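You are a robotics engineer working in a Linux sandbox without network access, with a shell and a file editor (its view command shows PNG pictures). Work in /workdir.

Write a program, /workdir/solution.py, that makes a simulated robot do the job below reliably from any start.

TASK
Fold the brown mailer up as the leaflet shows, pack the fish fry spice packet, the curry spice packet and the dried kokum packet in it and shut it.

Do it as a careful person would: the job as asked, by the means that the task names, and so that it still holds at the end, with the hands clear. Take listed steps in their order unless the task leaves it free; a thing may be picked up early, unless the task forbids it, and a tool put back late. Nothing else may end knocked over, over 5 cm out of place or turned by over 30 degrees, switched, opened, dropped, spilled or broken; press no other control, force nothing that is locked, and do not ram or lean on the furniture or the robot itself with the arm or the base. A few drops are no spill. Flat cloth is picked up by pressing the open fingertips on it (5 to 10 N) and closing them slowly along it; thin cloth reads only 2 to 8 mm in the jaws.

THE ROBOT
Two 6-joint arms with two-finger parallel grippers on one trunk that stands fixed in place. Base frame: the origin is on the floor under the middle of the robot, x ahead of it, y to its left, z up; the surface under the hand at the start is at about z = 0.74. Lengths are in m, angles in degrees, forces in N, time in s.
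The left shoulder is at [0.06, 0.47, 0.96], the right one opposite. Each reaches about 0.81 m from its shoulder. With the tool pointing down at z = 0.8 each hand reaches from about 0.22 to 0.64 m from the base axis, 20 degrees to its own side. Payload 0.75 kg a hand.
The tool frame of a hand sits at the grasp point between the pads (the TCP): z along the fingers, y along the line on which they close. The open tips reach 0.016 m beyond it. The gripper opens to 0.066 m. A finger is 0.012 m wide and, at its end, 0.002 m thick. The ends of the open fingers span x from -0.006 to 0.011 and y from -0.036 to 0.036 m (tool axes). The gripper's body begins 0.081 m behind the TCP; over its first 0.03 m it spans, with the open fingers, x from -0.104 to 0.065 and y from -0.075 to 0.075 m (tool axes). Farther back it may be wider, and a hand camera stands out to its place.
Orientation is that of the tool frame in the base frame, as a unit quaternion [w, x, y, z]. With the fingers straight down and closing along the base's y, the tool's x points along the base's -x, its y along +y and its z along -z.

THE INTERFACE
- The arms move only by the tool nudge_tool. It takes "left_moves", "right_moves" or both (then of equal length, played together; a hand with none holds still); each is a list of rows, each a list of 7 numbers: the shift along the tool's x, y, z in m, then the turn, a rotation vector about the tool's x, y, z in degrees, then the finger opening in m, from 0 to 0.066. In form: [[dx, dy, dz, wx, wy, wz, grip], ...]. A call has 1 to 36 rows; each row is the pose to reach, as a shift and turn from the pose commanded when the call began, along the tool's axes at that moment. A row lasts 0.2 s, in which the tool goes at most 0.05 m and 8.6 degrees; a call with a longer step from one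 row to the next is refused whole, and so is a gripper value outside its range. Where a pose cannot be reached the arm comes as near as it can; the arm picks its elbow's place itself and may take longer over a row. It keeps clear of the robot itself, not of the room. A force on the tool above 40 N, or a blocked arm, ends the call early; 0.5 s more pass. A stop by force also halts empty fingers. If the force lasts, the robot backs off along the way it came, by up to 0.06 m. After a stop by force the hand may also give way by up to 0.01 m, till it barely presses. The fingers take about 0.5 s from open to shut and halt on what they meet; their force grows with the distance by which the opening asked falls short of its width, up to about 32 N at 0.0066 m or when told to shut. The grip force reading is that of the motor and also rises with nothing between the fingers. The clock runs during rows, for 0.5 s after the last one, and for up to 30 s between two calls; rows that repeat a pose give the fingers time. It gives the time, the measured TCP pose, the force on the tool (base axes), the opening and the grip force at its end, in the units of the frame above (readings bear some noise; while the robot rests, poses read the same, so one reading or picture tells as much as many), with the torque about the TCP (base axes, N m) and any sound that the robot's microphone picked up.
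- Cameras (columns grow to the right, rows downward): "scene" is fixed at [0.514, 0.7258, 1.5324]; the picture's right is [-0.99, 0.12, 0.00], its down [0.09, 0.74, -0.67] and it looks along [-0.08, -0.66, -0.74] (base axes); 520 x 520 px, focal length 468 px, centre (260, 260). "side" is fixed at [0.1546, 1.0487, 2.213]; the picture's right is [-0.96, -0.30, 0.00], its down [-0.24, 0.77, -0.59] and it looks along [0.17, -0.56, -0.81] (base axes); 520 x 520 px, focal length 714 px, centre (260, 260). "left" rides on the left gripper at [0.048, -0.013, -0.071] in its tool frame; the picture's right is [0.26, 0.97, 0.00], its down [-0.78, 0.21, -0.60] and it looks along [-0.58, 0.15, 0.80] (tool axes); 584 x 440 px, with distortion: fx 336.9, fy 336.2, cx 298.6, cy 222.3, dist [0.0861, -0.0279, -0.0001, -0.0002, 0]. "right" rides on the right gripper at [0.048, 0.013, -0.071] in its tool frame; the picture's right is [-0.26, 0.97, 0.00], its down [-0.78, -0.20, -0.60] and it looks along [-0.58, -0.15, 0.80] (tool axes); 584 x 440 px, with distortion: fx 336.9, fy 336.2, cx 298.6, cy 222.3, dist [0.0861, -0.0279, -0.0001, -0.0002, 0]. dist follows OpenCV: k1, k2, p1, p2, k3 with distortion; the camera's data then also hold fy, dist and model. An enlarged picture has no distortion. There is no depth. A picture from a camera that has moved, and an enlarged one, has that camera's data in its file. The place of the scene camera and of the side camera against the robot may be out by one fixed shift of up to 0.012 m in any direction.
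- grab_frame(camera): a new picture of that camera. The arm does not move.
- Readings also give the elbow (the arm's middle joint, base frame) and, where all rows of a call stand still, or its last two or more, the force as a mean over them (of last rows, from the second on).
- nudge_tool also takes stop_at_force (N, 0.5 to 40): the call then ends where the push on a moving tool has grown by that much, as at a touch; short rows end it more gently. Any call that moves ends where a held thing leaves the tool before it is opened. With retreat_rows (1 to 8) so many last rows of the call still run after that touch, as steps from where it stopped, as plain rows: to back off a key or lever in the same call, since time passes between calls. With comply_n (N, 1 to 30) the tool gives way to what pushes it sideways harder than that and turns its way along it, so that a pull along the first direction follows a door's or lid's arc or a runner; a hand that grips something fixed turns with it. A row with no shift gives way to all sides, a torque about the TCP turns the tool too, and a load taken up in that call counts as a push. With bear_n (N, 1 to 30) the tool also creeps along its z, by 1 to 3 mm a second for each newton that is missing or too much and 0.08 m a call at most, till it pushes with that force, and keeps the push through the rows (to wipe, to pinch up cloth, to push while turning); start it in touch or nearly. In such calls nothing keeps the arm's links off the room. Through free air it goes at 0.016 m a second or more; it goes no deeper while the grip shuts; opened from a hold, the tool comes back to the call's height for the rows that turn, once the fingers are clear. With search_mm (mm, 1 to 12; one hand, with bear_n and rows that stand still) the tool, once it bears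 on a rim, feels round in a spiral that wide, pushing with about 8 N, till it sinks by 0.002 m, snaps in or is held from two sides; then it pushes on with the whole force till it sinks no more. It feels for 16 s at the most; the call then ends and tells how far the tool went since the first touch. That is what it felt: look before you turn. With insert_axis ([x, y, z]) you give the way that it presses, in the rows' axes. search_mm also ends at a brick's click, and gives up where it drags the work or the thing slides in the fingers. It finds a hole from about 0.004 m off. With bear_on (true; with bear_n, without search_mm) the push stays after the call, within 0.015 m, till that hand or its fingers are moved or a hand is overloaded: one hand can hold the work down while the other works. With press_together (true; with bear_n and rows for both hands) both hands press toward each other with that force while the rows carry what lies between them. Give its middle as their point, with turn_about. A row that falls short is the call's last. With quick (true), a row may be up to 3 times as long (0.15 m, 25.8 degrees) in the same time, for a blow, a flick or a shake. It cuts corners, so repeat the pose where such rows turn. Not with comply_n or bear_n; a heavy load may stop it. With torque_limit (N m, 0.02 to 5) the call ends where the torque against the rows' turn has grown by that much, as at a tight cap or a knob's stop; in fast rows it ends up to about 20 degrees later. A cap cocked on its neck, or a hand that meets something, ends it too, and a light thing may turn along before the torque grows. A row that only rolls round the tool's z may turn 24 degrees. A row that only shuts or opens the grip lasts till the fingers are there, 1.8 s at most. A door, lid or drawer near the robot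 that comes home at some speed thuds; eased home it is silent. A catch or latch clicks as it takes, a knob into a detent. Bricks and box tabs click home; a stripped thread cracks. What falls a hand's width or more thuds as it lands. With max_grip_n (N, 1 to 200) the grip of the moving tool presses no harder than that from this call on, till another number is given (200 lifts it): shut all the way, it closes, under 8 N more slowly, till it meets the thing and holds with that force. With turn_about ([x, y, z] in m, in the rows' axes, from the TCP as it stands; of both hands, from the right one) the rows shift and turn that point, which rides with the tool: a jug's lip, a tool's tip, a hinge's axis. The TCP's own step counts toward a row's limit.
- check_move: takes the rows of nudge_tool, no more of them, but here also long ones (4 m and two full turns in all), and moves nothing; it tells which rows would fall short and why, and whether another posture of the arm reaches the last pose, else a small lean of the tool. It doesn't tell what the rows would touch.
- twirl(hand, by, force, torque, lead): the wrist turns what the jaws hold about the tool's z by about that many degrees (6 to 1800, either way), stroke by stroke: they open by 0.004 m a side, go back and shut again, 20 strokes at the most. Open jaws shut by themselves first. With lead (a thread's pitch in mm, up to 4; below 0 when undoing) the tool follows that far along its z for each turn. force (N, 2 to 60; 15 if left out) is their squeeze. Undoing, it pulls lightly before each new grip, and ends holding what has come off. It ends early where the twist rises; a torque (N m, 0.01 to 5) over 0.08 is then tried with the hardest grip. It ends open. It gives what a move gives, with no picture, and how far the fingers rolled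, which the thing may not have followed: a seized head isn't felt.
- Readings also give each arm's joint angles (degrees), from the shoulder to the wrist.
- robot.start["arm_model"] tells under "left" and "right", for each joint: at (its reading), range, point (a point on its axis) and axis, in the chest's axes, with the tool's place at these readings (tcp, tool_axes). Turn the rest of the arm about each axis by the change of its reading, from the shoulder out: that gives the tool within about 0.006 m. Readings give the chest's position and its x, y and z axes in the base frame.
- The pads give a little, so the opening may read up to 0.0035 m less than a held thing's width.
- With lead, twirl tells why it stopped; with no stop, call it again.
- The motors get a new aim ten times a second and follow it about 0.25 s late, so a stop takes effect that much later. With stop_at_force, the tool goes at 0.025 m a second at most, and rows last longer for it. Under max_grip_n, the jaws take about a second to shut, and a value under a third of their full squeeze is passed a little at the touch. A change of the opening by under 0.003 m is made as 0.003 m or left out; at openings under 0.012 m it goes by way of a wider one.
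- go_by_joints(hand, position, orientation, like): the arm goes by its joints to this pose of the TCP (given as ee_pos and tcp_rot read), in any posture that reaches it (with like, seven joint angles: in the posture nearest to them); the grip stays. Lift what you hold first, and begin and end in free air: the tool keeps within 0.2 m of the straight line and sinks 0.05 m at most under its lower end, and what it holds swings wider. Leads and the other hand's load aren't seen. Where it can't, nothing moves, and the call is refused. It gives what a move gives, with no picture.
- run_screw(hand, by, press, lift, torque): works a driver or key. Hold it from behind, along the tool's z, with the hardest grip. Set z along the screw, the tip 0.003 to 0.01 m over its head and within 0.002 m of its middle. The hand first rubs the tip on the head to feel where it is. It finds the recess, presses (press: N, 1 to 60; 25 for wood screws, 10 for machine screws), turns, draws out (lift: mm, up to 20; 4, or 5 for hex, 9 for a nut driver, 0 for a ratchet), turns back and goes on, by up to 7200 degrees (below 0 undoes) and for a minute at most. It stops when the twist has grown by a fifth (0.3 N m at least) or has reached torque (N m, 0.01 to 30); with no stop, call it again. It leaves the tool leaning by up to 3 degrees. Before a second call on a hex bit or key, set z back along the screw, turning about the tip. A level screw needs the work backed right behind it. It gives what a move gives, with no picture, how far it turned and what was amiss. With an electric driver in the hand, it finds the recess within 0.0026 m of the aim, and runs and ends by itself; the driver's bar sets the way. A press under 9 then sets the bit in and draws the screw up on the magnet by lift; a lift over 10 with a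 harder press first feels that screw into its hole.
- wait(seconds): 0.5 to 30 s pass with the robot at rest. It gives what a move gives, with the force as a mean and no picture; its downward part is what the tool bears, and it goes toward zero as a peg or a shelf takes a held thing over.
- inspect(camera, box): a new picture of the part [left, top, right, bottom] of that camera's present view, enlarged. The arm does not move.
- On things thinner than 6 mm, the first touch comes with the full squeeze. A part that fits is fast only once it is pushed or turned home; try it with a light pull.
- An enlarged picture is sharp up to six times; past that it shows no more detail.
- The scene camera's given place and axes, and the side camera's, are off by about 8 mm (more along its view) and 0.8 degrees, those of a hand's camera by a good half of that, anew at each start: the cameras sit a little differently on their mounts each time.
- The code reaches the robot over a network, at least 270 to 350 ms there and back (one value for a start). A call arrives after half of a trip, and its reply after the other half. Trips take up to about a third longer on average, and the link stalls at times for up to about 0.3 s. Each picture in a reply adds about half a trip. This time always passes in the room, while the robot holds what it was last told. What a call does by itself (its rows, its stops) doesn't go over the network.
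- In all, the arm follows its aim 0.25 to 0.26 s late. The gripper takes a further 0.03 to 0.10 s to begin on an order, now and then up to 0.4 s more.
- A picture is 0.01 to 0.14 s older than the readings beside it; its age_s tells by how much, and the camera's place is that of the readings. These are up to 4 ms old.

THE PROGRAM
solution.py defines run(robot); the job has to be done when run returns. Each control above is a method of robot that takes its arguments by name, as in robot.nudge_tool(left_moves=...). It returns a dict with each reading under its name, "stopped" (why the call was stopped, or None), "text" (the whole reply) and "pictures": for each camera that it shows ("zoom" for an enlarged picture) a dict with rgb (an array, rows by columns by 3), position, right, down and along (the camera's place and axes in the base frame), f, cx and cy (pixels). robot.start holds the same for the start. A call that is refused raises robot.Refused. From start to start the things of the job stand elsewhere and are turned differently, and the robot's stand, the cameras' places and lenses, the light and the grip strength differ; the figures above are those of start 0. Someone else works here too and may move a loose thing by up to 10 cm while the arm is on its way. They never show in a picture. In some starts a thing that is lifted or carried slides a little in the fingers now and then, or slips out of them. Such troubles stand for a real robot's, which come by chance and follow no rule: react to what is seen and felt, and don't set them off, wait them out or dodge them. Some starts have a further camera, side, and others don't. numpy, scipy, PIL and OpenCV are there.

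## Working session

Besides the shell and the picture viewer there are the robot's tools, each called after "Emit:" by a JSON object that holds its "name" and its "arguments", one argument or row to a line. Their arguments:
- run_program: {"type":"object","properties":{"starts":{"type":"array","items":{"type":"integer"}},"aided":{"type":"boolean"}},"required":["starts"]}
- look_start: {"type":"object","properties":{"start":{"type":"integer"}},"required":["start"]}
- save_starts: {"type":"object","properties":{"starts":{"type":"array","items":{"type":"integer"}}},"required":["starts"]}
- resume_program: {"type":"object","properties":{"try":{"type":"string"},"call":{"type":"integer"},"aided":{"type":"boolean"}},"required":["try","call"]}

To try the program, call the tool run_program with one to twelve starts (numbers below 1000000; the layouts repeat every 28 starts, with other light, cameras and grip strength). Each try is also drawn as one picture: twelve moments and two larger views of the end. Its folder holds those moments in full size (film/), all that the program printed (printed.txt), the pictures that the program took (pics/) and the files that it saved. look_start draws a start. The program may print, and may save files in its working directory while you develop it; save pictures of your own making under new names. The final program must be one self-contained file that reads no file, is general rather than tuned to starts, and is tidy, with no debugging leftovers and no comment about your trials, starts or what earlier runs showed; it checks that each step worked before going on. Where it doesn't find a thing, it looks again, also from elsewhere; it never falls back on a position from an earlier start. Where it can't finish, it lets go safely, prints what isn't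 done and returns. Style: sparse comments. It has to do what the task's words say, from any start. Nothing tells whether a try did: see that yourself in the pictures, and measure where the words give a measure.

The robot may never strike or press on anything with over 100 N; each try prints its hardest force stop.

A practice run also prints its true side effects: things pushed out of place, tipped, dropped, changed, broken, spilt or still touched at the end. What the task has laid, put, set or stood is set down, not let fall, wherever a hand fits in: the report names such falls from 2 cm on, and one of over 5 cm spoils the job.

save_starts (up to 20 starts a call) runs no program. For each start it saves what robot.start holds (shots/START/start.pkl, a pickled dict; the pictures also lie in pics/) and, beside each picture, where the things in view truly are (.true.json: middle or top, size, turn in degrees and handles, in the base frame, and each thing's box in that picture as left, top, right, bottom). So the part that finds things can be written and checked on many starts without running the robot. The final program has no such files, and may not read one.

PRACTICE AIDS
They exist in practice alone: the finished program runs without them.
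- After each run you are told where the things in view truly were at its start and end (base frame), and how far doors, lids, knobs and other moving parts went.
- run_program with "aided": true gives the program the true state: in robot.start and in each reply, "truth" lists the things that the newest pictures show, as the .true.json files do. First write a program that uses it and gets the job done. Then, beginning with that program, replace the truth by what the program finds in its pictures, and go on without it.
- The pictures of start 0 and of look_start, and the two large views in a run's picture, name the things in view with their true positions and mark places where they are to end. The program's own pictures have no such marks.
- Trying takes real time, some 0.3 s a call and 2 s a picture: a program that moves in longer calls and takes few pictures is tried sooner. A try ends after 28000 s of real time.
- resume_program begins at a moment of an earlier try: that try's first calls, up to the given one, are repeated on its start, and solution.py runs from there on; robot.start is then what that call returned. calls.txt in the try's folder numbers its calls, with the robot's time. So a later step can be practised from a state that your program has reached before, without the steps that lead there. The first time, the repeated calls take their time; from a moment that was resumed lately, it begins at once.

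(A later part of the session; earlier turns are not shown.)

```bash
cd /workdir && sed -n 1,420p src/m_steps.py
```

```text
# ---------------------------------------------------------------- the job

class Job:
    """Points and leans are given in the mailer's frame for the left hand, and are mirrored for the right."""

    WORK = np.array([0.385, 0.235, -4])
    HOME = np.array([0.33, 0.11, 2])

    def __init__(self, robot):
        self.rig = Rig(robot)
        self.left, self.right = self.rig.left, self.rig.right
        self.scene = Scene(self.rig)
        self.spots, self.packed, self.folded = {}, [], set()
        self.doubts, self.source = {}, None

    def place(self, point, pose=None):
        x, y, yaw = self.scene.pose if pose is None else pose
        return np.array([x, y, TABLE]) + rot_z(yaw) @ point

    def local(self, point):
        return rot_z(-self.scene.pose[2]) @ (point - self.place((0, 0, 0)))

    def towards(self, arm, vector):
        return rot_z(self.scene.pose[2]) @ (np.array(vector, float) * [1, arm.side, 1])

    def at(self, arm, point, lean, grip=0.0, finger=0):
        """Pose with one fingertip, or the middle between both, at a point."""
        mirror = np.diag([1, arm.side, 1])
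        axes = rot_z(self.scene.pose[2]) @ mirror @ (tool(*lean) if np.ndim(lean) == 1 else lean) @ mirror
        return self.place(mirror @ point) - axes @ (TIP + [0, arm.side * finger * grip / 2, 0]), axes, grip

    def view(self, arm, point, heading, slant, distance):
        spot = self.place(np.array(point) * [1, arm.side, 1])
        return arm.viewing(spot, self.scene.pose[2] + arm.side * heading, slant, distance)

    def look(self, arm, *view, still=False, **guesses):
        """Look at the mailer from a view or from where the hand is, and failing that from farther away."""
        if view:
            arm.travel(self.view(arm, *view))
        if not still:
            self.scene.loosen()
        if self.scene.look(arm, **guesses):
            return
        for heading in (-60, -30, -85):
            arm.travel(self.view(arm, (0.03, 0.03, 0.04), heading, 40, 0.42))
            self.scene.loosen()
            if self.scene.look(arm, **{**guesses, 'shift': 0.2, 'turn': 60}):
                return
        raise Trouble('the mailer is not to be seen')

    def press(self, poses, force):
        """Bring hands down on what lies at their poses and keep them pressing: {arm: pose}."""
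        poses = {arm: (p + UP * lowest(axes), axes, grip) for arm, (p, axes, grip) in poses.items()}
        self.rig.go({arm: [(p + UP * 0.008, *rest)] for arm, (p, *rest) in poses.items()})
        self.rig.go({arm: [pose] for arm, pose in poses.items()}, push=-UP * force, step=0.004)
        for _ in range(3):
            gaps = {arm: max(-0.004, arm.aim[0][2] - arm.read()[0][2]) for arm in poses}
            if max(map(abs, gaps.values())) < 0.002:
                return
            self.rig.go({arm: [arm.shifted(-UP * gap)] for arm, gap in gaps.items()}, push=-UP * force)

    def hold(self, arm, point, lean, *view, force=18, **guesses):
        """Press on a point of the mailer with one hand, and see with the other that it is there."""
        for _ in range(3):
            p, axes, grip = self.at(arm, point, lean)
            far = np.linalg.norm(p - arm.aim[0]) > 0.045
            if arm.push.any():
                self.leave(arm, height=0.05 if far else 0.01)
            if far:
                arm.travel((p + UP * 0.09, axes, grip))
            self.press({arm: (p, axes, grip)}, force)
            self.look(self.right if arm is self.left else self.left, *view, **guesses)
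            note('hold off', ((arm.read()[0] - self.at(arm, point, lean)[0]) @ rot_z(self.scene.pose[2]) * 1e3).round())  #dev
            if np.linalg.norm((self.at(arm, point, lean)[0] - arm.read()[0])[:2]) < 0.013:
                return
        raise Trouble('the mailer cannot be held down')

    def park(self, arm):
        return np.array([0.3, 0.3 * arm.side + 0.08, 0.98]), tool(-45 * arm.side), OPEN

    def leave(self, *arms, height=0.1):
        self.rig.go({arm: [(arm.read()[0] + UP * z, *arm.aim[1:]) for z in (0, 0.004, height)] for arm in arms})

    def step_aside(self):
        if self.right.push.any():
            self.leave(self.right, height=0.002)
            self.right.go(self.right.shifted(self.towards(self.right, (0, 0.09, 0.06))))

    def slide(self, goal, left_pins):
        """Pin flat parts of the mailer with both hands and move it to goal (x, y, yaw)."""
        start = self.scene.pose
        steps = np.linspace(start, start + 1.1 * (goal - start), 5)
        paths = {}
        for arm, pins in ((self.left, left_pins), (self.right, ((0, -0.215), (0, -0.14), (0.088, -0.12), (0, -0.07)))):
            for pin in pins:
                path = [arm.pointing(self.place([*pin, 2 * HALF], step)) for step in steps]
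                if all(clear_of_stand(p, axes) and arm.solve(p, axes) is not None for p, axes, _ in path):
                    paths[arm] = path
                    break
            else:
                raise Trouble('the mailer is out of reach')
        self.step_aside()
        self.rig.travel({arm: (path[0][0] + UP * 0.09, *path[0][1:]) for arm, path in paths.items()})
        self.press({arm: path[0] for arm, path in paths.items()}, 9)
        moves = {arm: (arm.sent, []) for arm in paths}
        heights = {arm: arm.read()[0][2] - path[0][0][2] - lowest(path[0][1]) for arm, path in paths.items()}
        for i in range(5):
            for arm, path in paths.items():
                p, axes, grip = path[i]
                way = (path[max(i, 1)][0] - path[max(i, 1) - 1][0]) * [1, 1, 0]
                height = heights[arm] + lowest(axes) - 0.0018 * min(i, 2)
                moves[arm][1].extend(arm.rows([(p + UP * height, axes, grip)], step=0.01,
                                              push=9 * (0.55 * way / (np.linalg.norm(way) + 0.002) - UP), dwell=0.2))
            count = max(len(rows) for _, rows in moves.values())
            for _, rows in moves.values():
                rows.extend(rows[-1:] * (count - len(rows)))
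        self.rig.play(moves)
        self.leave(*paths)
        self.scene.expect_pose(goal, 0.005 + 0.15 * np.linalg.norm((goal - start)[:2]), 2 + 0.15 * abs(goal - start)[2])

    def near(self, goal, slack=1):
        return np.abs((self.scene.pose - goal) / [0.012, 0.01, 4]).max() < slack

    def bring(self, goal, slack=1, pins=((0, 0.225), (0.035, 0.215), (0, 0.17), (-0.02, 0.13))):
        """Slide the mailer, with its side flaps still flat, until it is near goal."""
        for _ in range(4):
            if self.near(goal, slack):
                return
            self.slide(goal, pins)
            self.look(self.left, (0.05, 0.04, 0.03), -55, 45, 0.32)
            slack = 1.2
        if not self.near(goal, 2):
            raise Trouble('the mailer does not slide into place')

    def pry(self, edge, length, angle):
        """Slide an open left fingertip along the table against a flat flap's edge and lift that by friction."""
        arm, way = self.left, self.towards(self.left, (0, -1, 0))
        p, axes, _ = self.at(arm, (*edge, 0), (-90, 7, -90), OPEN, 1)
        goal = self.place((*edge, 0))

        def pose(ahead, height):
            return p + way * ahead + UP * height, axes, OPEN

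        arm.travel(pose(-0.011, 0.07))
        arm.go(pose(-0.011, 0.02), pose(-0.009, 0.008), step=0.015)
        arm.go(pose(-0.007, 0), push=-UP * 4, step=0.003)
        floor = min(0.001, (arm.tip(1) - goal)[2])
        L = []; rec = lambda: L.append('%.1f/%.1f' % tuple((arm.tip(1) - goal) @ np.column_stack([way, UP]) * 1e3)); rec()  #dev
        arm.go(pose(0, floor), push=way * 8 - UP * 3.5, step=0.002, dwell=0.2)
        rec()  #dev
        ahead, start, rows = np.clip((arm.tip(1) - goal) @ way, 0, 0.004), arm.sent, []
        for a in np.radians(np.r_[0, 4, 9:angle:8, angle]):
            rows += arm.rows([pose(ahead + length * (1 - np.cos(a)), floor + length * np.sin(a))],
                             push=7 * (way * np.cos(a) - UP * np.sin(a)))
        self.rig.play({arm: (start, rows)})
        rec(); self.mark('pried ' + ' '.join(L))  #dev
        arm.go(arm.shifted(-way * 0.004 + UP * 0.002), arm.shifted(-way * 0.025 + UP * 0.02))

    def lift_flap(self, creases, edge, length, angle, least, heading=-45):
        """Pry a flap on the left up until its creases stay bent by the least angle."""
        guesses = np.array([0, 2.5, 1.6]) * least / len(creases)
        for _ in range(4):
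            self.pry(edge, length, angle)
            self.look(self.left, (*edge, 0), heading, 33, 0.23, **dict.fromkeys(creases, guesses))
            if sum(self.scene.angles[name] for name in creases) > least:
                return
            angle += 3
        raise Trouble('a flap stays flat on the table')

    def find(self):
        self.scene.expect_pose((0.35, 0.18, 0), 0.1, 30)
        self.right.jump(self.park(self.right))
        self.left.jump(self.view(self.left, (0.04, 0, 0), -35, 25, 0.42))
        self.look(self.left, shift=0.2, turn=60)
        self.look(self.left, (0.05, 0, 0), -80, 50, 0.3, still=True)
        self.look(self.left, (0.08, 0.03, 0), 0, 40, 0.26, still=True)
        self.left.travel(self.view(self.left, (0.05, 0, 0), -60, 45, 0.4))
        yaw = self.scene.pose[2]
        self.look(self.right, (0.03, 0.05, 0), yaw - 90, 55, 0.3, still=True)
        self.look(self.right, (0.03, 0.08, 0), yaw - 35, 45, 0.27, still=True)

    def by_flap(self, name, point, skew, roll=-90, **angles):
        """Pose of the left hand that pinches a flap on the left, for these crease angles."""
        axes, shift = frames(angles)[name]
        return self.at(self.left, axes @ [*point, 0] + shift, axes @ tool(skew - 90, 90, roll))

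    def by_wing(self, *stations):
        return [self.by_flap('lwing', (0.18, 0.12), -max(0, back + lid - 30) / 2, back=back, lid=lid, lwing=wing)
                for back, lid, wing in stations]

    def lead(self, there, dwell, back, rise=0.0):
        """Pinch a flap on the left at the first pose, lead it there slowly, pause, and let it go on the way back."""
        arm, (p, axes, _) = self.left, there[0]
        away = self.towards(arm, (0, 0.045, rise))
        arm.travel((p + away + UP * 0.04, axes, 0.036))
        arm.go((p + away, axes, 0.036), (p, axes, 0.036), step=0.015)
        arm.go((p, axes, 0.0), dwell=0.4)
        self.mark('pinched %.1f' % (arm.width() * 1e3))  #dev
        if 0.001 < arm.width() < 0.006:
            arm.go(*there[1:], step=0.006, dwell=dwell)
            self.mark('farthest w %.1f' % (arm.width() * 1e3))  #dev
            arm.go(*back, step=0.02)
        arm.go(arm.shifted(grip=0.036))
        arm.go(arm.shifted(self.towards(arm, (0, 0.07, 0.03))))

    def raise_back(self):
        """Lift the back wall by the lid's left wing, far enough for the lid to clear what stands behind it."""
        self.bring(np.array([np.clip(self.scene.pose[0] - 0.02, 0.295, 0.34), 0.24, 0]), 1,
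                   [(0.175, 0.12), (0.09, 0.12), (0, 0.14)])
        self.left.travel(self.view(self.left, (0.08, 0.05, 0), -50, 35, 0.32))
        if self.scene.angles['lwing'] < 18:
            self.hold(self.right, (0.09, 0.12, 0.003), (-58, 42, 0))
            self.lift_flap(['lwing'], (0.182, 0.1555), 0.0631, 54, 15)
        self.hold(self.right, (max(-0.01, 0.305 - self.scene.pose[0]), 0.05, 0.003), (-50, 42, 0))
        self.lead(self.by_wing((self.scene.angles['back'], 0, 45), (22, 7, 40), (45, 7, 30), (70, 3, 20), (100, -10, 10)), 2,
                  self.by_wing((70, -5, 15), (50, -3, 20)), 0.012)
        self.leave(self.right)
        self.scene.expect(8, lid=-3, lwing=10)
        self.look(self.left, (0.06, 0.03, 0.04), -60, 50, 0.32, back=(0, 25, 45))

    def set_back(self):
        """Bend the back wall well past upright, so that it stays up."""
        self.bring(self.WORK + [0.012, 0, -2])
        self.hold(self.right, (-0.028, 0.06, 0.003), (-62, 45, 0))
        back, lid = self.scene.angles['back'], self.scene.angles['lid']
        stations = [(75, -5, 15), (92, -12, 10), (112, -30, 5), (132, -48, 0), (158, -68, -10), (166, -72, -12)]
        self.lead(self.by_wing((back, lid, 22 if back < 55 else 5), *(s for s in stations if s[0] > back + 25)),
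                  6, self.by_wing((135, -58, -10), (110, -48, -10), (84, -35, -5)))
        self.leave(self.right, height=0.04)
        self.scene.expect(10, lwing=0, rwing=-5, lbe=-15, rbe=-15)
        self.look(self.left, (0.04, 0.03, 0.05), -60, 55, 0.32, back=(42, 65, 80), lid=(-3, -20, -30))

    def back_wall(self):
        self.doubts = dict(back=(0, 25, 45, 65, 80), lid=(0, 0, -3, -20, -30))
        for attempt in range(7):
            if self.folded or self.scene.angles['back'] > (72 if attempt < 4 else 66):
                return
            if self.scene.angles['back'] < 22:
                self.raise_back()
            else:
                self.set_back()
        raise Trouble('the back wall does not stay up')

    def pushing(self, arm, angles, name, edge, depth, lean, grip, finger, aside=0):
        """Pose in which a finger's flank bears on a panel's free edge, or its tip on the panel's outer face."""
        axes, shift = frames(angles)[name]
        heading, tilt = lean
        flank = tool(heading, tilt + (5 if finger > 0 else -20))[:, 2]
        way = flank if flank @ axes[:, 2] < 0 else axes @ rot_z(heading)[:, 0]
        tip = axes @ [*edge, -HALF] + shift + depth * way - 0.003 * (finger < 0) * tool(heading, tilt + 90)[:, 2]
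        return self.at(arm, tip, rot(np.radians(aside) * rot_z(heading)[:, 0]) @ tool(heading, tilt, -90), grip, finger)

    def lift_front(self):
        """Lift the front wall by its left ear, far enough for a finger to get under it."""
        def by_ear(*stations):
            return [self.by_flap('lfe', (-0.092, 0.123), 0.6 * front, front=front, lfe=ear) for front, ear in stations]

        self.hold(self.right, (0.018, 0.068, 0.003), (-76, 46, 0), (-0.06, 0.1, 0), -60, 40, 0.26)
        if self.scene.angles['lfe'] < 20:
            self.lift_flap(['lfe'], (-0.085, 0.148), 0.048, 66, 15, -85)
        self.lead(by_ear((self.scene.angles['front'], 50), (25, 50), (50, 45), (68, 35)), 1, by_ear((45, 30), (32, 28)), 0.012)
        self.scene.expect(8, lfe=25)
        self.look(self.left, (-0.06, 0.03, 0.02), -85, 45, 0.26, front=(0, 22))

    def sweep_front(self):
        """Push the front wall well past upright, so that it stays up."""
        arm = self.left
        self.hold(self.right, (0.024, 0.089, 0.003), (-76, 45, 0))
        angles = np.r_[self.scene.angles['front']:140:12, 146]
        path = [self.pushing(arm, {'front': a}, 'front', (-0.125, -0.026), np.interp(a, (4, 15, 50, 100, 146), (0, 0.013, 0.013, 0.026, 0.018)),
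                             (0, np.interp(a, (50, 135), (6, 28))), np.interp(a, (70, 120), (OPEN, 0.03)), 1) for a in angles]
        path = [(p, axes @ rot_z(180), grip) for p, axes, grip in path]
        clear = self.towards(arm, (-0.008, 0, 0))
        arm.travel((path[0][0] + clear + UP * 0.06, *path[0][1:]))
        arm.go((path[0][0] + clear, *path[0][1:]), step=0.02)
        self.right.go(self.right.aim, push=self.towards(arm, (-4, 0, -18)))
        arm.go(*path, step=0.003, dwell=5)
        self.mark('front held')  #dev
        self.right.go(self.right.aim, push=-UP * 18)
        back = path[max(0, np.searchsorted(angles, 66) - 1):][::-1]
        arm.go(*back, (back[-1][0] + clear + UP * 0.07, *back[-1][1:]), step=0.02)
        self.scene.expect(15, lfe=5, rfe=-5)
        self.look(arm, (-0.02, 0.03, 0.04), -100, 45, 0.3, front=(15, 40, 60, 80))

    def front_wall(self):
        self.doubts = dict(front=(0, 20, 50, 78))
        sweeps = 0
        for _ in range(7):
            if self.folded:
                break
            self.bring(self.WORK, 2)
            if self.scene.angles['front'] > (70 if sweeps < 2 else 58):
                break
            if self.scene.angles['front'] < 11:
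                self.lift_front()
            else:
                self.sweep_front()
                sweeps += 1
        else:
            raise Trouble('the front wall does not stay up')
        self.step_aside()
        zoom(self)  #dev

    def hold_front(self):
        """Keep the front wall upright and the mailer down with the right hand."""
        arm, lean = self.right, (-90, 45, 0)
        self.look(self.left, (0, 0.07, 0.03), -80, 50, 0.27)
        p, axes, grip = self.at(arm, on(self.scene.angles, 'front', -0.107, 0.065), lean, 0.05)
        arm.travel((p - 0.05 * axes[:, 2], axes, grip))
        arm.go((p, axes, grip))
        pose = self.at(arm, (-0.0515, 0.065, 0.056), lean)
        arm.go(pose, step=0.004, dwell=0.6)
        self.mark('front pinched %.1f' % (arm.width() * 1e3))  #dev
        if not 0.001 < arm.width() < 0.006:
            raise Trouble('the front wall is not in the grip')
        arm.go(pose, push=-UP * 10)
        self.scene.expect(3, front=88)
        self.scene.expect_pose()
        self.look(self.left)

    def fold_in(self, arm, crease, axes, finger, radii, start):
        """Push a side flap round its crease with one finger and pinch it flat; tell whether both layers were felt."""
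        def pose(inside, outside, grip, finger):
            return self.at(arm, crease + axes @ [inside, outside, 0], axes @ tool(-90, 50, 0), grip, finger)

        def station(angle, radius, gap):
            c, s = np.cos(np.radians(angle)), np.sin(np.radians(angle))
            inside = radius * s - 0.004 * c
            return pose(finger * inside, radius * c + 0.004 * s, max(0, inside + gap), finger)

        path = [station(a, np.interp(a, (45, 110), radii), 0.014) for a in (start, -10, 20, 45, 70, 90, 110)]
        path.append(station(135, radii[1] - 0.005, 0.008))
        out = self.towards(arm, (0, 0.05, 0.02))
        arm.travel((path[0][0] + out, *path[0][1:]))
        arm.go(*path, step=0.012)
        arm.go(pose(finger * 0.0015, -0.016, 0.0, 0), step=0.006, dwell=1)
        self.mark('flap pinched %.1f' % (arm.width() * 1e3))  #dev
        double = 0.0028 < arm.width() < 0.008
        arm.go(*path[:4:-1], (path[5][0] + out, *path[5][1:]), step=0.012)
        self.mark('flap free')  #dev
        return double

    def fold_ears(self, arm, *view):
        for end, name in ((-1, arm.name[0] + 'fe'), (1, arm.name[0] + 'be')):
            self.doubts = {name: (-10, 40, 90)}
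            for _ in range(3):
                if name in self.folded:
                    break
                felt = self.fold_in(arm, np.array([end * 0.0515, 0.1, 0.014]), np.eye(3), -end, (0.03, 0.03), -65)
                self.look(arm, *view, **({name: (94,)} if felt else self.doubts))
                if felt or self.scene.angles[name] > 86:
                    self.folded.add(name)
            if name not in self.folded:
                raise Trouble(f'an ear on the {arm.name} does not fold in')

    def left_ears(self):
        self.fold_ears(self.left, (0, 0.09, 0.03), -80, 40, 0.25)

    def rolling(self, arm, *stations):
        """Poses that lead an inner wall through stations (outer wall, knee, tilt, opening, depth)."""
        return [self.pushing(arm, {'lout': out, 'ltop': knee / 4, 'lin': knee * 3 / 4}, 'lin', (-0.018, 0.2555), depth,
                             (-90, tilt), grip, -1, 6) for out, knee, tilt, grip, depth in stations]

    def under(self, arm, y, z):
        return self.at(arm, (-0.018, y, z), tool(-90, 42, -90))

    def astride(self, arm, y, z, grip=0.0, finger=0):
        return self.at(arm, (-0.018, y, z), rot_y(-6) @ tool(-90, 0, -90), grip, finger)

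    def roll_over(self, arm, *lead_in):
        """Roll a side wall over its ears, ending with the fingers astride it.

        The finger bears near the knee at first and slides out from there, so that both of the knee's creases bend.
        """
        outer, top, inner = (self.scene.angles[arm.name[0] + name] for name in ('out', 'top', 'in'))
        if outer > 35 and top + inner > 55:
            path = [self.at(arm, on({'lout': out}, 'lout', -0.018, 0.166, -0.005),
                            rot_y(-6) @ tool(-90, min(45, 90 - out), -90), OPEN, 1) for out in (38, 50, 70, 88)]
            path.insert(0, (path[0][0] + self.towards(arm, (0, 0.05, 0.05)), *path[0][1:]))
        else:
            path = [*lead_in, *self.rolling(arm, (45, 28, 42, 0, 0.045), (60, 35, 42, 0, 0.045), (75, 45, 35, 0, 0.045),
                                            (88, 50, 25, 0.02, 0.05), (90, 65, 15, 0.05, 0.05), (90, 82, 5, OPEN, 0.036),
                                            (90, 100, 0, OPEN, 0.026))]
        arm.travel(path[0])
        arm.go(*path[1:], *self.rolling(arm, (90, 120, 0, 0.056, 0.024), (90, 140, 0, 0.044, 0.024), (90, 160, 0, 0.028, 0.024)),
               step=0.012)
        self.mark('rolled')  #dev

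    def fork(self, arm, upper, lower, height):
        """Pose with one fingertip on a side wall's top and the other against its inner wall."""
        across = np.array([0.042, upper - lower, 0.022])
        width = np.linalg.norm(across)
        y = across / width
        z = rot(y * np.radians(25)) @ np.cross(y, [0, -1, 0])
        z /= np.linalg.norm(z)
        return self.at(arm, (0.034, upper, height), np.column_stack([np.cross(y, z), y, z]), width, 1)

    def drag_home(self, arm):
        """Pinch a rolled wall low down, then push its inner wall outward and drag it down with one fingertip."""
        arm.go(self.astride(arm, 0.1, 0.03, 0.04), self.astride(arm, 0.1, 0.013, 0.04), step=0.008)
        arm.go(self.astride(arm, 0.1, 0.014), dwell=0.6)
        self.m(arm, 'pinched')  #dev
        if not 0.006 < arm.width() < 0.013:
            raise Trouble(f'the {arm.name} side wall is not rolled over')
        offset = np.clip((arm.read()[0] - arm.aim[0]) @ self.towards(arm, (0, 1, 0)), -0.003, 0.003)
        arm.go(self.astride(arm, 0.0955 + offset, 0.02, 0.02, -1), step=0.003)
        arm.go(self.astride(arm, 0.099 + offset, 0.02, 0.02, -1), push=self.towards(arm, (0, 3, 0)), step=0.001)
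        self.m(arm, 'pushed')  #dev
        arm.go(self.astride(arm, 0.099 + offset, 0.012, 0.02, -1), push=self.towards(arm, (0, 3, -4)), step=0.001)
        self.m(arm, 'dragged')  #dev
        arm.go(self.astride(arm, 0.09 + offset, 0.014, 0.02, -1), self.astride(arm, 0.09, 0.03, 0.02, -1),
               self.astride(arm, 0.09, 0.06, 0.05, -1), step=0.012)
        return offset

    def press_home(self, arm, upper, offset):
        """Press a rolled wall's top down while the other finger holds its inner wall closed."""
        def push(outward, down):
            return self.towards(arm, (0, outward, -down))
```

```bash
cd /workdir && sed -n 420,840p src/m_steps.py
```

```text
            return self.towards(arm, (0, outward, -down))

        hover = self.fork(arm, upper + offset, 0.091 + offset, 0.089)
        arm.go(hover, push=push(3.5, 0), step=0.012)
        self.m(arm, 'hover')  #dev
        arm.go(self.fork(arm, upper + offset, 0.091 + offset, 0.081), push=push(4, 4), step=0.002)
        self.m(arm, 'landed')  #dev
        for lower in (0.0925 + offset, 0.0955 + offset):
            arm.go(self.fork(arm, 0.1 + offset, lower, 0.08), push=push(4, 5), step=0.001, turn=2)
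            self.m(arm, 'closed')  #dev
            arm.go(self.fork(arm, 0.1 + offset, lower, 0.075), push=push(7, 24), step=0.0008, dwell=0.4)
            self.m(arm, 'pressed')  #dev
            if self.rig.clicks or arm.tip(1)[2] < TABLE + 0.07:
                break
        arm.go(hover, step=0.004)
        arm.go(self.astride(arm, 0.09, 0.06, 0.05, -1), step=0.012)

    def m(self, arm, t):  #dev
        R = rot_z(-self.scene.pose[2]); o = self.place([0, 0, 0])  #dev
        self.mark('%s up %s low %s F %s click %d' % (t, (R @ (arm.tip(1) - o) * 1e3).round(1), (R @ (arm.tip(-1) - o) * 1e3).round(1), arm.force().round(), self.rig.clicks))  #dev

    def latch(self, arm):
        """Work a rolled wall's tab into its slot, until it clicks."""
        self.rig.clicks = 0
        for upper in (0.103, 0.105, 0.101):
            self.press_home(arm, upper, self.drag_home(arm))
            if self.rig.clicks:
                angles = {'out': 89.7, 'top': 90, 'in': 89.5, 'fe': 89.5, 'be': 89.5}
                self.scene.lock(front=89.7, back=90, **{arm.name[0] + name: angle for name, angle in angles.items()})
                return
        raise Trouble(f'the {arm.name} side wall does not latch')

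    def side_states(self, arm):
        """How a side flap may stand when the work on it has broken off."""
        names = [arm.name[0] + name for name in ('out', 'top', 'in')]
        states = np.array([(0, 0, 0), (0, 6, 10), (28, 8, 6), (48, 30, 20), (48, 25, 72), (50, 46, 62), (90, 75, 105)])
        unlike = np.abs(states - [self.scene.angles[name] for name in names]).sum(1)
        return dict(zip(names, states[np.argsort(-unlike)].T))

    def left_side(self):
        arm, self.doubts = self.left, self.side_states(self.left)
        self.look(arm, (0, 0.16, 0.02), -60, 40, 0.28, **self.doubts)
        if sum(self.scene.angles[name] for name in self.doubts) < 8:
            self.lift_flap(['ltop', 'lin'], (-0.026, 0.2555), 0.0757, 41, 8)
        self.roll_over(arm, *(self.under(arm, *point) for point in (
            (0.275, 0.07), (0.27, 0.02), (0.262, 0.005), (0.247, 0.005), (0.235, 0.012), (0.222, 0.04))))

    def left_latch(self):
        self.latch(self.left)
        self.left.go(self.left.shifted(UP * 0.04), self.left.shifted(self.towards(self.left, (0, 0.04, 0.06))))
        self.right.go(self.right.shifted(grip=0.03))
        self.right.go(self.right.shifted(-0.09 * self.right.aim[1][:, 2]))

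    def take_wall(self):
        """Take the mailer by its finished left wall."""
        arm = self.left
        self.look(arm, (0, 0, 0.03), -70, 35, 0.3)
        arm.travel(self.astride(arm, 0.1, 0.11, 0.036))
        arm.go(self.astride(arm, 0.1, 0.04, 0.036), step=0.015)
        arm.go(self.astride(arm, 0.1, 0.04), dwell=0.4)
        self.mark('wall held %.1f' % (arm.width() * 1e3))  #dev
        if not 0.005 < arm.width() < 0.013:
            raise Trouble('the left wall is not in the grip')
        self.held = arm.read()[0] - arm.aim[0]
        self.carry(self.scene.pose)

    def carry(self, goal, tip=0):
        """Move the mailer by its left wall to goal, and stand it there or tip it on its left edge."""
        arm, start, edge = self.left, self.scene.pose, np.array([0, 0.1045, 0])
        turn = rot([-np.radians(tip), 0, 0])
        point = edge + turn @ ([-0.018, 0.1, 0.04] - edge) + UP * self.held[2]
        path = []
        for pose in np.linspace(start, goal, 4)[1:]:
            self.scene.expect_pose(pose)
            path.append(self.at(arm, point, turn @ rot_y(-6) @ tool(-90, 0, -90)))
        if tip or np.any(goal != start):
            arm.go(*[(p + UP * 0.002, *rest) for p, *rest in path], step=0.015, turn=3, dwell=0.2)
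        if not tip:
            arm.go(path[-1], push=-UP * 8, step=0.002)
        self.mark('carried')  #dev

    def put_home(self):
        """Bring the mailer, by its left wall, to where both hands reach it well."""
        if not self.near(self.HOME, 2):
            self.right.travel(self.park(self.right))
            if not self.left.push.any():
                self.take_wall()
            self.carry(self.HOME)
            self.left.go(self.left.shifted(grip=0.036))
            self.leave(self.left, height=0.07)
            self.look(self.left, (0, -0.04, 0.04), -80, 40, 0.3)

    def raise_right(self):
        """Tip the mailer so that a finger gets under its right flap, and bend that up."""
        arm = self.right
        self.look(arm, (0, 0.13, 0.02), -80, 55, 0.27)
        self.carry(self.scene.pose, 12)
        arm.travel(self.under(arm, 0.28, 0.08))
        arm.go(*(self.under(arm, *point) for point in ((0.265, 0.024), (0.232, 0.022), (0.228, 0.046))), step=0.012)
        self.mark('under')  #dev
        self.carry(self.scene.pose)
        path = self.rolling(arm, (30, 14, 42, 0, 0.03), (45, 25, 42, 0, 0.03), (60, 45, 42, 0, 0.03))
        arm.go(*path, step=0.012, dwell=0.6)
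        self.mark('raised')  #dev
        arm.go(*path[1::-1], self.under(arm, 0.27, 0.08), step=0.02)
        self.scene.expect(8, rtop=2, rin=15)
        self.look(arm, (0, 0.14, 0.04), -40, 50, 0.28, rout=(0, 30))
        if self.scene.angles['rout'] > 10:
            self.folded.add('rout')

    def right_ears(self):
        if 'rout' not in self.folded:
            self.take_wall()
            self.carry(np.array([0.375, 0.24, -4]))
            self.look(self.right, (0, 0.09, 0.03), -70, 55, 0.25)
            self.fold_ears(self.right, (0, 0.09, 0.03), -70, 55, 0.25)

    def right_flap(self):
        self.doubts = self.side_states(self.right)
        for _ in range(3):
            if 'rout' not in self.folded:
                self.raise_right()
        if 'rout' not in self.folded:
            raise Trouble('the right flap stays flat on the table')

    def hold_wall(self, arm, *view, **guesses):
        """Hook a finger over a finished side wall and press on it."""
        ahead = -0.027 if arm.name[0] + 'wing' in self.folded else -0.012
        self.hold(arm, (ahead, 0.085, 0.073), (-75, 55, 0), *view, force=12, **guesses)

    def right_side(self):
        self.doubts = self.side_states(self.right)
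        self.put_home()
        self.hold_wall(self.left, (0, 0.1, 0.04), -40, 45, 0.28, **self.doubts)
        now = self.scene.angles
        (p, axes, grip), = self.rolling(self.right, (min(now['rout'], 35), min(now['rtop'] + now['rin'], 20), 42, 0, 0.03))
        self.roll_over(self.right, *((p + self.towards(self.right, (0, y, z)), axes, grip) for y, z in ((0.07, 0.07), (0.015, 0), (0, 0))))

    def right_latch(self):
        self.latch(self.right)
        self.left.go(self.left.aim, push=-UP * 24, dwell=0.6)
        self.mark('firm')  #dev
        self.leave(self.left, self.right, height=0.07)
        zoom(self)  #dev

    def glance(self, point, *view):
        """Look at a part of the table with the right hand and remember the packets there."""
        self.right.travel(self.right.viewing(np.array(point), *view))
        self.scene.snap(self.right)
        fits = {name: self.scene.packet(name, TABLE + 0.012) for name in PACKETS if name not in self.packed}
        self.spots.update({name: spot for name, (spot, share) in fits.items()
                           if share > (0.7 if name in self.spots else 0.45)})
        note('glance', *['%s %.2f %s' % (k[:4], s, '' if x is None else terr(k, x)) for k, (x, s) in fits.items()])  #dev
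        return fits

    def handling(self, spot):
        """Heading, tilt and pose for taking a packet, and the pose for laying it in; None where it is out of reach.

        The fingers do not fit down to the mailer's floor, so a low packet is held near one end and set on the other.
        """
        arm, floor = self.right, 2 * HALF + PACKET[2] * len(self.packed)
        options = []
        for heading, end, lean, extra in product((spot[3], spot[3] + 180), (1, -1), (14, 18, 22, 26, 30), (0, 0.008, 0.016)):
            height = max(0.038, floor + 0.0065) + extra
            pitch = np.degrees(np.arcsin((height - floor - 0.0065) / 0.078))
            tilt, along = lean - end * pitch, end * (0.028 if pitch > 1 else 0.01)
            tips = (spot[:3] + rot_z(heading) @ [along, 0, -0.001], self.place((0, along, height)))
            take, lay = ((tip - axes @ TIP, axes, 0.0)
                         for tip, axes in zip(tips, (tool(heading, tilt), tool(self.scene.pose[2] + 90, lean))))
            joints = [arm.solve(p + UP * z, axes) for p, axes, _ in (take, lay) for z in (0, 0.1)]
            if (all(q is not None and q[2] > 28 and q[4] > 18 for q in joints) and tilt < 42
                    and take[0][0] - 0.11 * take[1][0, 2] > 0.255):
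                cost = abs(tilt) + lean + 3000 * extra + 0.1 * abs(joints[0][5] - joints[2][5])
                options.append((cost, heading, tilt, take, lay))
        return min(options, key=lambda option: option[0])[1:] if options else None

    def locate(self, name):
        """Find a packet, and measure it from close by with the hand turned as for taking it."""
        for overview in ((0.47, -0.24), (0.36, -0.2), (0.5, -0.4), (0.56, -0.1), (0.33, -0.42), (0.4, 0.05)):
            if name not in self.spots:
                self.glance((*overview, TABLE), 30, 27, 0.42)
            for slant, least in ((27, 0.68), (12, 0.68), (40, 0.68), (27, 0.55)):
                if name not in self.spots:
                    break
                guess = self.spots[name]
                heading, tilt = (self.handling(guess) or (30, 20))[:2]
                spot, share = self.glance(guess[:3], heading, min(tilt + slant, 70), 0.23)[name]
                if share > least and np.linalg.norm(spot[:2] - guess[:2]) < 0.03:
                    del self.spots[name]
                    return spot
            self.spots.pop(name, None)
        raise Trouble(f'the {name} packet is not to be seen')

    def pull(self, spot):
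        """Drag a packet towards the right shoulder with a fingertip."""
        arm = self.right
        way = (arm.shoulder - spot[:3]) * [1, 1, 0]
        way /= np.linalg.norm(way)
        pose = arm.pointing(spot[:3] + UP * PACKET[2] / 2)
        arm.travel((pose[0] + UP * 0.06, *pose[1:]))
        self.press({arm: pose}, 5)
        arm.go(arm.shifted(way * 0.075), push=2.5 * way - 5 * UP, step=0.008)
        self.leave(arm)

    def take(self, pose):
        """Grasp a packet and lift it; tell whether it is held."""
        arm, (p, axes, _) = self.right, pose
        arm.travel((p - axes[:, 2] * 0.05, axes, OPEN))
        arm.go((p - axes[:, 2] * 0.018, axes, OPEN), step=0.015, dwell=0.2)
        arm.settle()
        arm.go((p, axes, OPEN), step=0.005)
        self.mark('down %s' % ((arm.read()[0] - pose[0]) @ axes * 1e3).round(1))  #dev
        if arm.read()[0][2] < p[2] + 0.005:
            arm.grip(0, 18)
        self.mark('gripped %.1f' % (arm.width() * 1e3))  #dev
        if not self.holding():
            arm.grip(OPEN)
        arm.go(arm.shifted(UP * 0.02), arm.shifted(UP * 0.065), step=0.02)
        return self.holding()

    def holding(self):
        return 0.048 < self.right.width() < 0.061

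    def lay(self, pose):
        """Carry the held packet in from the right, past the lid, and set it down in the mailer."""
        arm, (p, axes, _) = self.right, pose
        above = p + UP * (TABLE + 0.13 - (p + axes @ TIP)[2])
        beside = above + self.towards(arm, (-0.01, 0.22, 0))
        arm.go(*arm.route((beside, axes, 0.0)), (above, axes, 0.0), step=0.045, turn=8.4)
        if self.holding():
            arm.go((p + UP * 0.03, axes, 0.0), step=0.02)
            arm.settle()
            arm.go((p, axes, 0.0), step=0.006)
            self.mark('laid %s w %.1f' % (((arm.read()[0] - pose[0]) * 1e3).round(1), arm.width() * 1e3))  #dev
        arm.grip(0.061)
        arm.go((above, axes, 0.061), step=0.02)

    def inside(self, name):
        """Look into the mailer and tell whether the packet lies there."""
        self.look(self.right, (0, 0, 0.03), -80, 35, 0.27)
        spot, share = self.scene.packet(name, TABLE + 0.011 + PACKET[2] * len(self.packed))
        note('inside', name, share, '' if spot is None else terr(name, spot), tpack(name))  #dev
        return share > 0.3 and np.all(np.abs(self.local(spot[:3])) < [0.04, 0.07, 0.065])

    def pack(self):
        arm = self.right
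        self.doubts, self.spots = {}, {}
        self.rig.travel({self.left: self.view(self.left, (0, 0.1, 0.03), -80, 50, 0.36),
                         arm: self.view(arm, (0, 0, 0.03), -80, 35, 0.27)})
        self.look(arm)
        self.put_home()
        waiting, postponed = [name for name in PACKETS if name not in self.packed], set()
        for _ in range(10):
            name = waiting[0]
            arm.travel(self.view(arm, (0, 0.2, 0.03), -60, 30, 0.3))
            spot = self.locate(name)
            plan = self.handling(spot)
            x, y, _ = self.local(spot[:3])
            if plan is None or -0.13 < x < 0.2 and y > -0.17:
                if name in postponed or len(waiting) == 1:
                    self.pull(spot)
                else:
                    postponed.add(name)
                    waiting.append(waiting.pop(0))
                continue
            self.source = plan[2]
            if self.take(plan[2]):
                self.lay(plan[3])
            self.source = None
            if self.inside(name):
                self.packed.append(waiting.pop(0))
            if not waiting:
                zoom(self)  #dev
                return
        raise Trouble(f'the {waiting[0]} packet is not in the mailer')

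    def fold_tuck(self):
        """Bend the tuck flap in, and leave the lid upright."""
        def by_tuck(*stations):
            return [self.by_flap('tuck', (0.264, 0.066), 0, 90, back=89, lid=lid, tuck=tuck) for lid, tuck in stations]

        self.doubts = dict(lid=(-30, 3, 25, 50, 90), tuck=(0, 70, 70, 65, 88))
        if self.scene.angles['lid'] < 15:
            self.put_home()
        for _ in range(4):
            lid, tuck = self.scene.angles['lid'], self.scene.angles['tuck']
            if tuck > 55 and (-8 < lid < 15 or lid > 60):
                return
            if not self.right.push.any():
                self.hold_wall(self.right, (0.08, 0.03, 0.13), -45, 65, 0.3)
                lid, tuck = self.scene.angles['lid'], self.scene.angles['tuck']
            if self.folded & {'lwing', 'rwing'}:
                self.lead(by_tuck((lid, tuck), (lid / 2, 75), (-2, 80)), 2, by_tuck((3, 70)))
            else:
                self.lead(by_tuck((lid, tuck), (lid + 10, max(tuck, 30)), (-8, max(tuck, 60)), (4, 95), (16, 130)), 3,
                          by_tuck((8, 100), (3, 75)))
            self.scene.expect(8, **{name: -5 for name in ('lwing', 'rwing') if name not in self.folded})
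            self.look(self.left, (0.04, 0.03, 0.12), -55, 70, 0.3, lid=(lid, 3, 3, 3), tuck=(tuck, 45, 90, 72))
        raise Trouble('the tuck flap does not stay bent')

    def fold_wing(self, arm, other):
        name, view = arm.name[0] + 'wing', ((0.04, 0.05, 0.11), -55, 70, 0.28)
        self.doubts = {name: (0, 30, 70)}
        if name not in self.folded and not other.push.any():
            self.hold_wall(other, *view)
        for _ in range(3):
            if name in self.folded:
                break
            now = self.scene.angles
            lid = max(now['lid'] + 4, 3)
            crease = on({**now, 'lid': lid}, 'lid', 0.172, 0.0924)
            if self.fold_in(arm, crease, rot_y(90 - now['back'] - lid), -1, (0.052, 0.036), -45):
                self.folded.add(name)
                self.scene.expect(2, **{name: 94, 'lid': lid - 4})
            else:
                self.scene.expect(8, lid=lid)
                self.look(arm, *view, **self.doubts)
        if name not in self.folded:
            raise Trouble(f'the {arm.name} wing does not fold in')
        if other.push.any():
            self.leave(other, height=0.03)

    def left_wing(self):
        self.fold_wing(self.left, self.right)

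    def right_wing(self):
        self.fold_wing(self.right, self.left)
        self.right.travel(self.park(self.right))
        zoom(self)  #dev

    def ridge(self, lid, tuck, on_lid, on_tuck, gap=0.0):
        """Pose of the left hand with one fingertip on the lid's outer face and the other on the tuck flap's."""
        angles = {'back': 89, 'lid': lid, 'tuck': tuck}
        a, b = (on(angles, name, 0.224 + x, 0.02, -0.003 - gap) for name, x in (('lid', -on_lid), ('tuck', on_tuck)))
        lean = rot_y(-np.degrees(np.arctan2(a[2] - b[2], a[0] - b[0]))) @ tool(-90, np.interp(lid, (0, 40), (35, 8)), 0)
        return self.at(self.left, a, lean, min(OPEN, np.linalg.norm(a - b)), 1)

    def on_lid(self, lid, turn):
        return self.at(self.left, on({'back': 89, 'lid': lid}, 'lid', 0.188, 0.02, -0.004), rot_y(turn) @ tool(-90, 8, 0), OPEN, 1)

    def lower_lid(self):
        """Bring the lid down with the tuck flap held well in, so that it passes behind the front wall."""
        arm, lid, tuck = self.left, self.scene.angles['lid'], self.scene.angles['tuck']
        p, axes, grip = self.ridge(lid, tuck, 0.02, 0.035, 0.007)
        arm.travel((p - 0.06 * axes[:, 2] + UP * 0.03, axes, grip))
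        arm.go((p - 0.03 * axes[:, 2], axes, grip), (p, axes, grip), step=0.015)
        self.mark('astride')  #dev
        arm.go(*(self.ridge(*station) for station in ((15, tuck, 0.025, 0.036), (28, 95, 0.032, 0.038), (38, 116, 0.036, 0.038))),
               step=0.008, turn=5)
        self.mark('tuck in')  #dev
        for station in ((50, 116, 0.036, 0.038), (66, 111, 0.036, 0.035)):
            arm.go(self.ridge(*station), push=-UP * 2.5, step=0.005)
            self.mark((station, (arm.read()[0] - arm.aim[0]).round(3)))  #dev

    def shut(self):
        arm, self.doubts = self.left, dict(lid=(3, 25, 50, 75, 90), tuck=(70, 70, 65, 95, 88))
        self.look(arm, (0.02, 0.05, 0.11), -65, 65, 0.28)
        if self.scene.angles['lid'] < 60:
            self.lower_lid()
        else:
            p, axes, grip = self.on_lid(73, -12)
            arm.travel((p + UP * 0.05, axes, grip))
        for station in ((73, -12), (82, 0), (91, 8)):
            arm.go(self.on_lid(*station), push=-UP * 3, step=0.006, turn=4)
            self.mark((station, (arm.read()[0] - arm.aim[0]).round(3)))  #dev
        arm.go(arm.aim, push=-UP * 10, dwell=2)
        self.mark('pressed %d' % self.rig.clicks)  #dev
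        self.leave(arm)
        self.mark('left')  #dev
        self.scene.expect(5, lwing=92, rwing=92)
        self.look(arm, (0, 0.03, 0.07), -55, 55, 0.28, lid=(30, 50, 75, 90), tuck=(70, 60, 95, 90))
        zoom(self)  #dev
        if self.scene.angles['back'] + self.scene.angles['lid'] < 175:
            raise Trouble('the lid does not stay shut')

    def withdraw(self):
        """Put back a packet that is still held, let go of the mailer and take both hands away."""
        if self.source and self.holding():
            p, axes, _ = self.source
            self.leave(self.right, height=max(0.005, TABLE + 0.15 - self.right.read()[0][2]))
            self.right.go(*self.right.route((p + UP * 0.06, axes, 0.0)), (p, axes, 0.0), step=0.02)
            self.right.grip(OPEN)
        self.source = None
        for arm in sorted((self.left, self.right), key=lambda arm: arm.push.any()):
            p, axes = arm.read()
            grip = min(OPEN, arm.width() + 0.02 * (arm.width() > 0.001))
            arm.go((p, axes, grip), dwell=0.4)
            if p[2] < TABLE + 0.2:
                back = p - 0.04 * axes[:, 2] + UP * 0.01
                arm.go((p + UP * 0.003, axes, grip), (back, axes, grip), (back + UP * 0.06, axes, grip), step=0.02)
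        for arm in (self.left, self.right):
            arm.travel(self.park(arm))

    def take_stock(self):
        self.withdraw()
        self.look(self.left, (0.04, 0.03, 0.05), -60, 50, 0.34, **self.doubts)

    def carry_out(self, steps, tries=4):
        """Go through steps; after trouble, let go, see how things stand and go through them again."""
        for tried in range(tries):
            try:
                if tried:
                    self.take_stock()
                for step in steps:
                    step(self)
                return
            except Trouble:
                if tried == tries - 1:
                    raise

    TASKS = {
        'find the mailer': (find,),
        'fold up the front, back and left walls': (back_wall, front_wall, hold_front, left_ears, left_side, left_latch),
        'fold up the right wall': (right_ears, right_flap, right_side, right_latch),
        'pack the packets': (pack,),
        'shut the lid': (fold_tuck, left_wing, right_wing, shut),
    }
```

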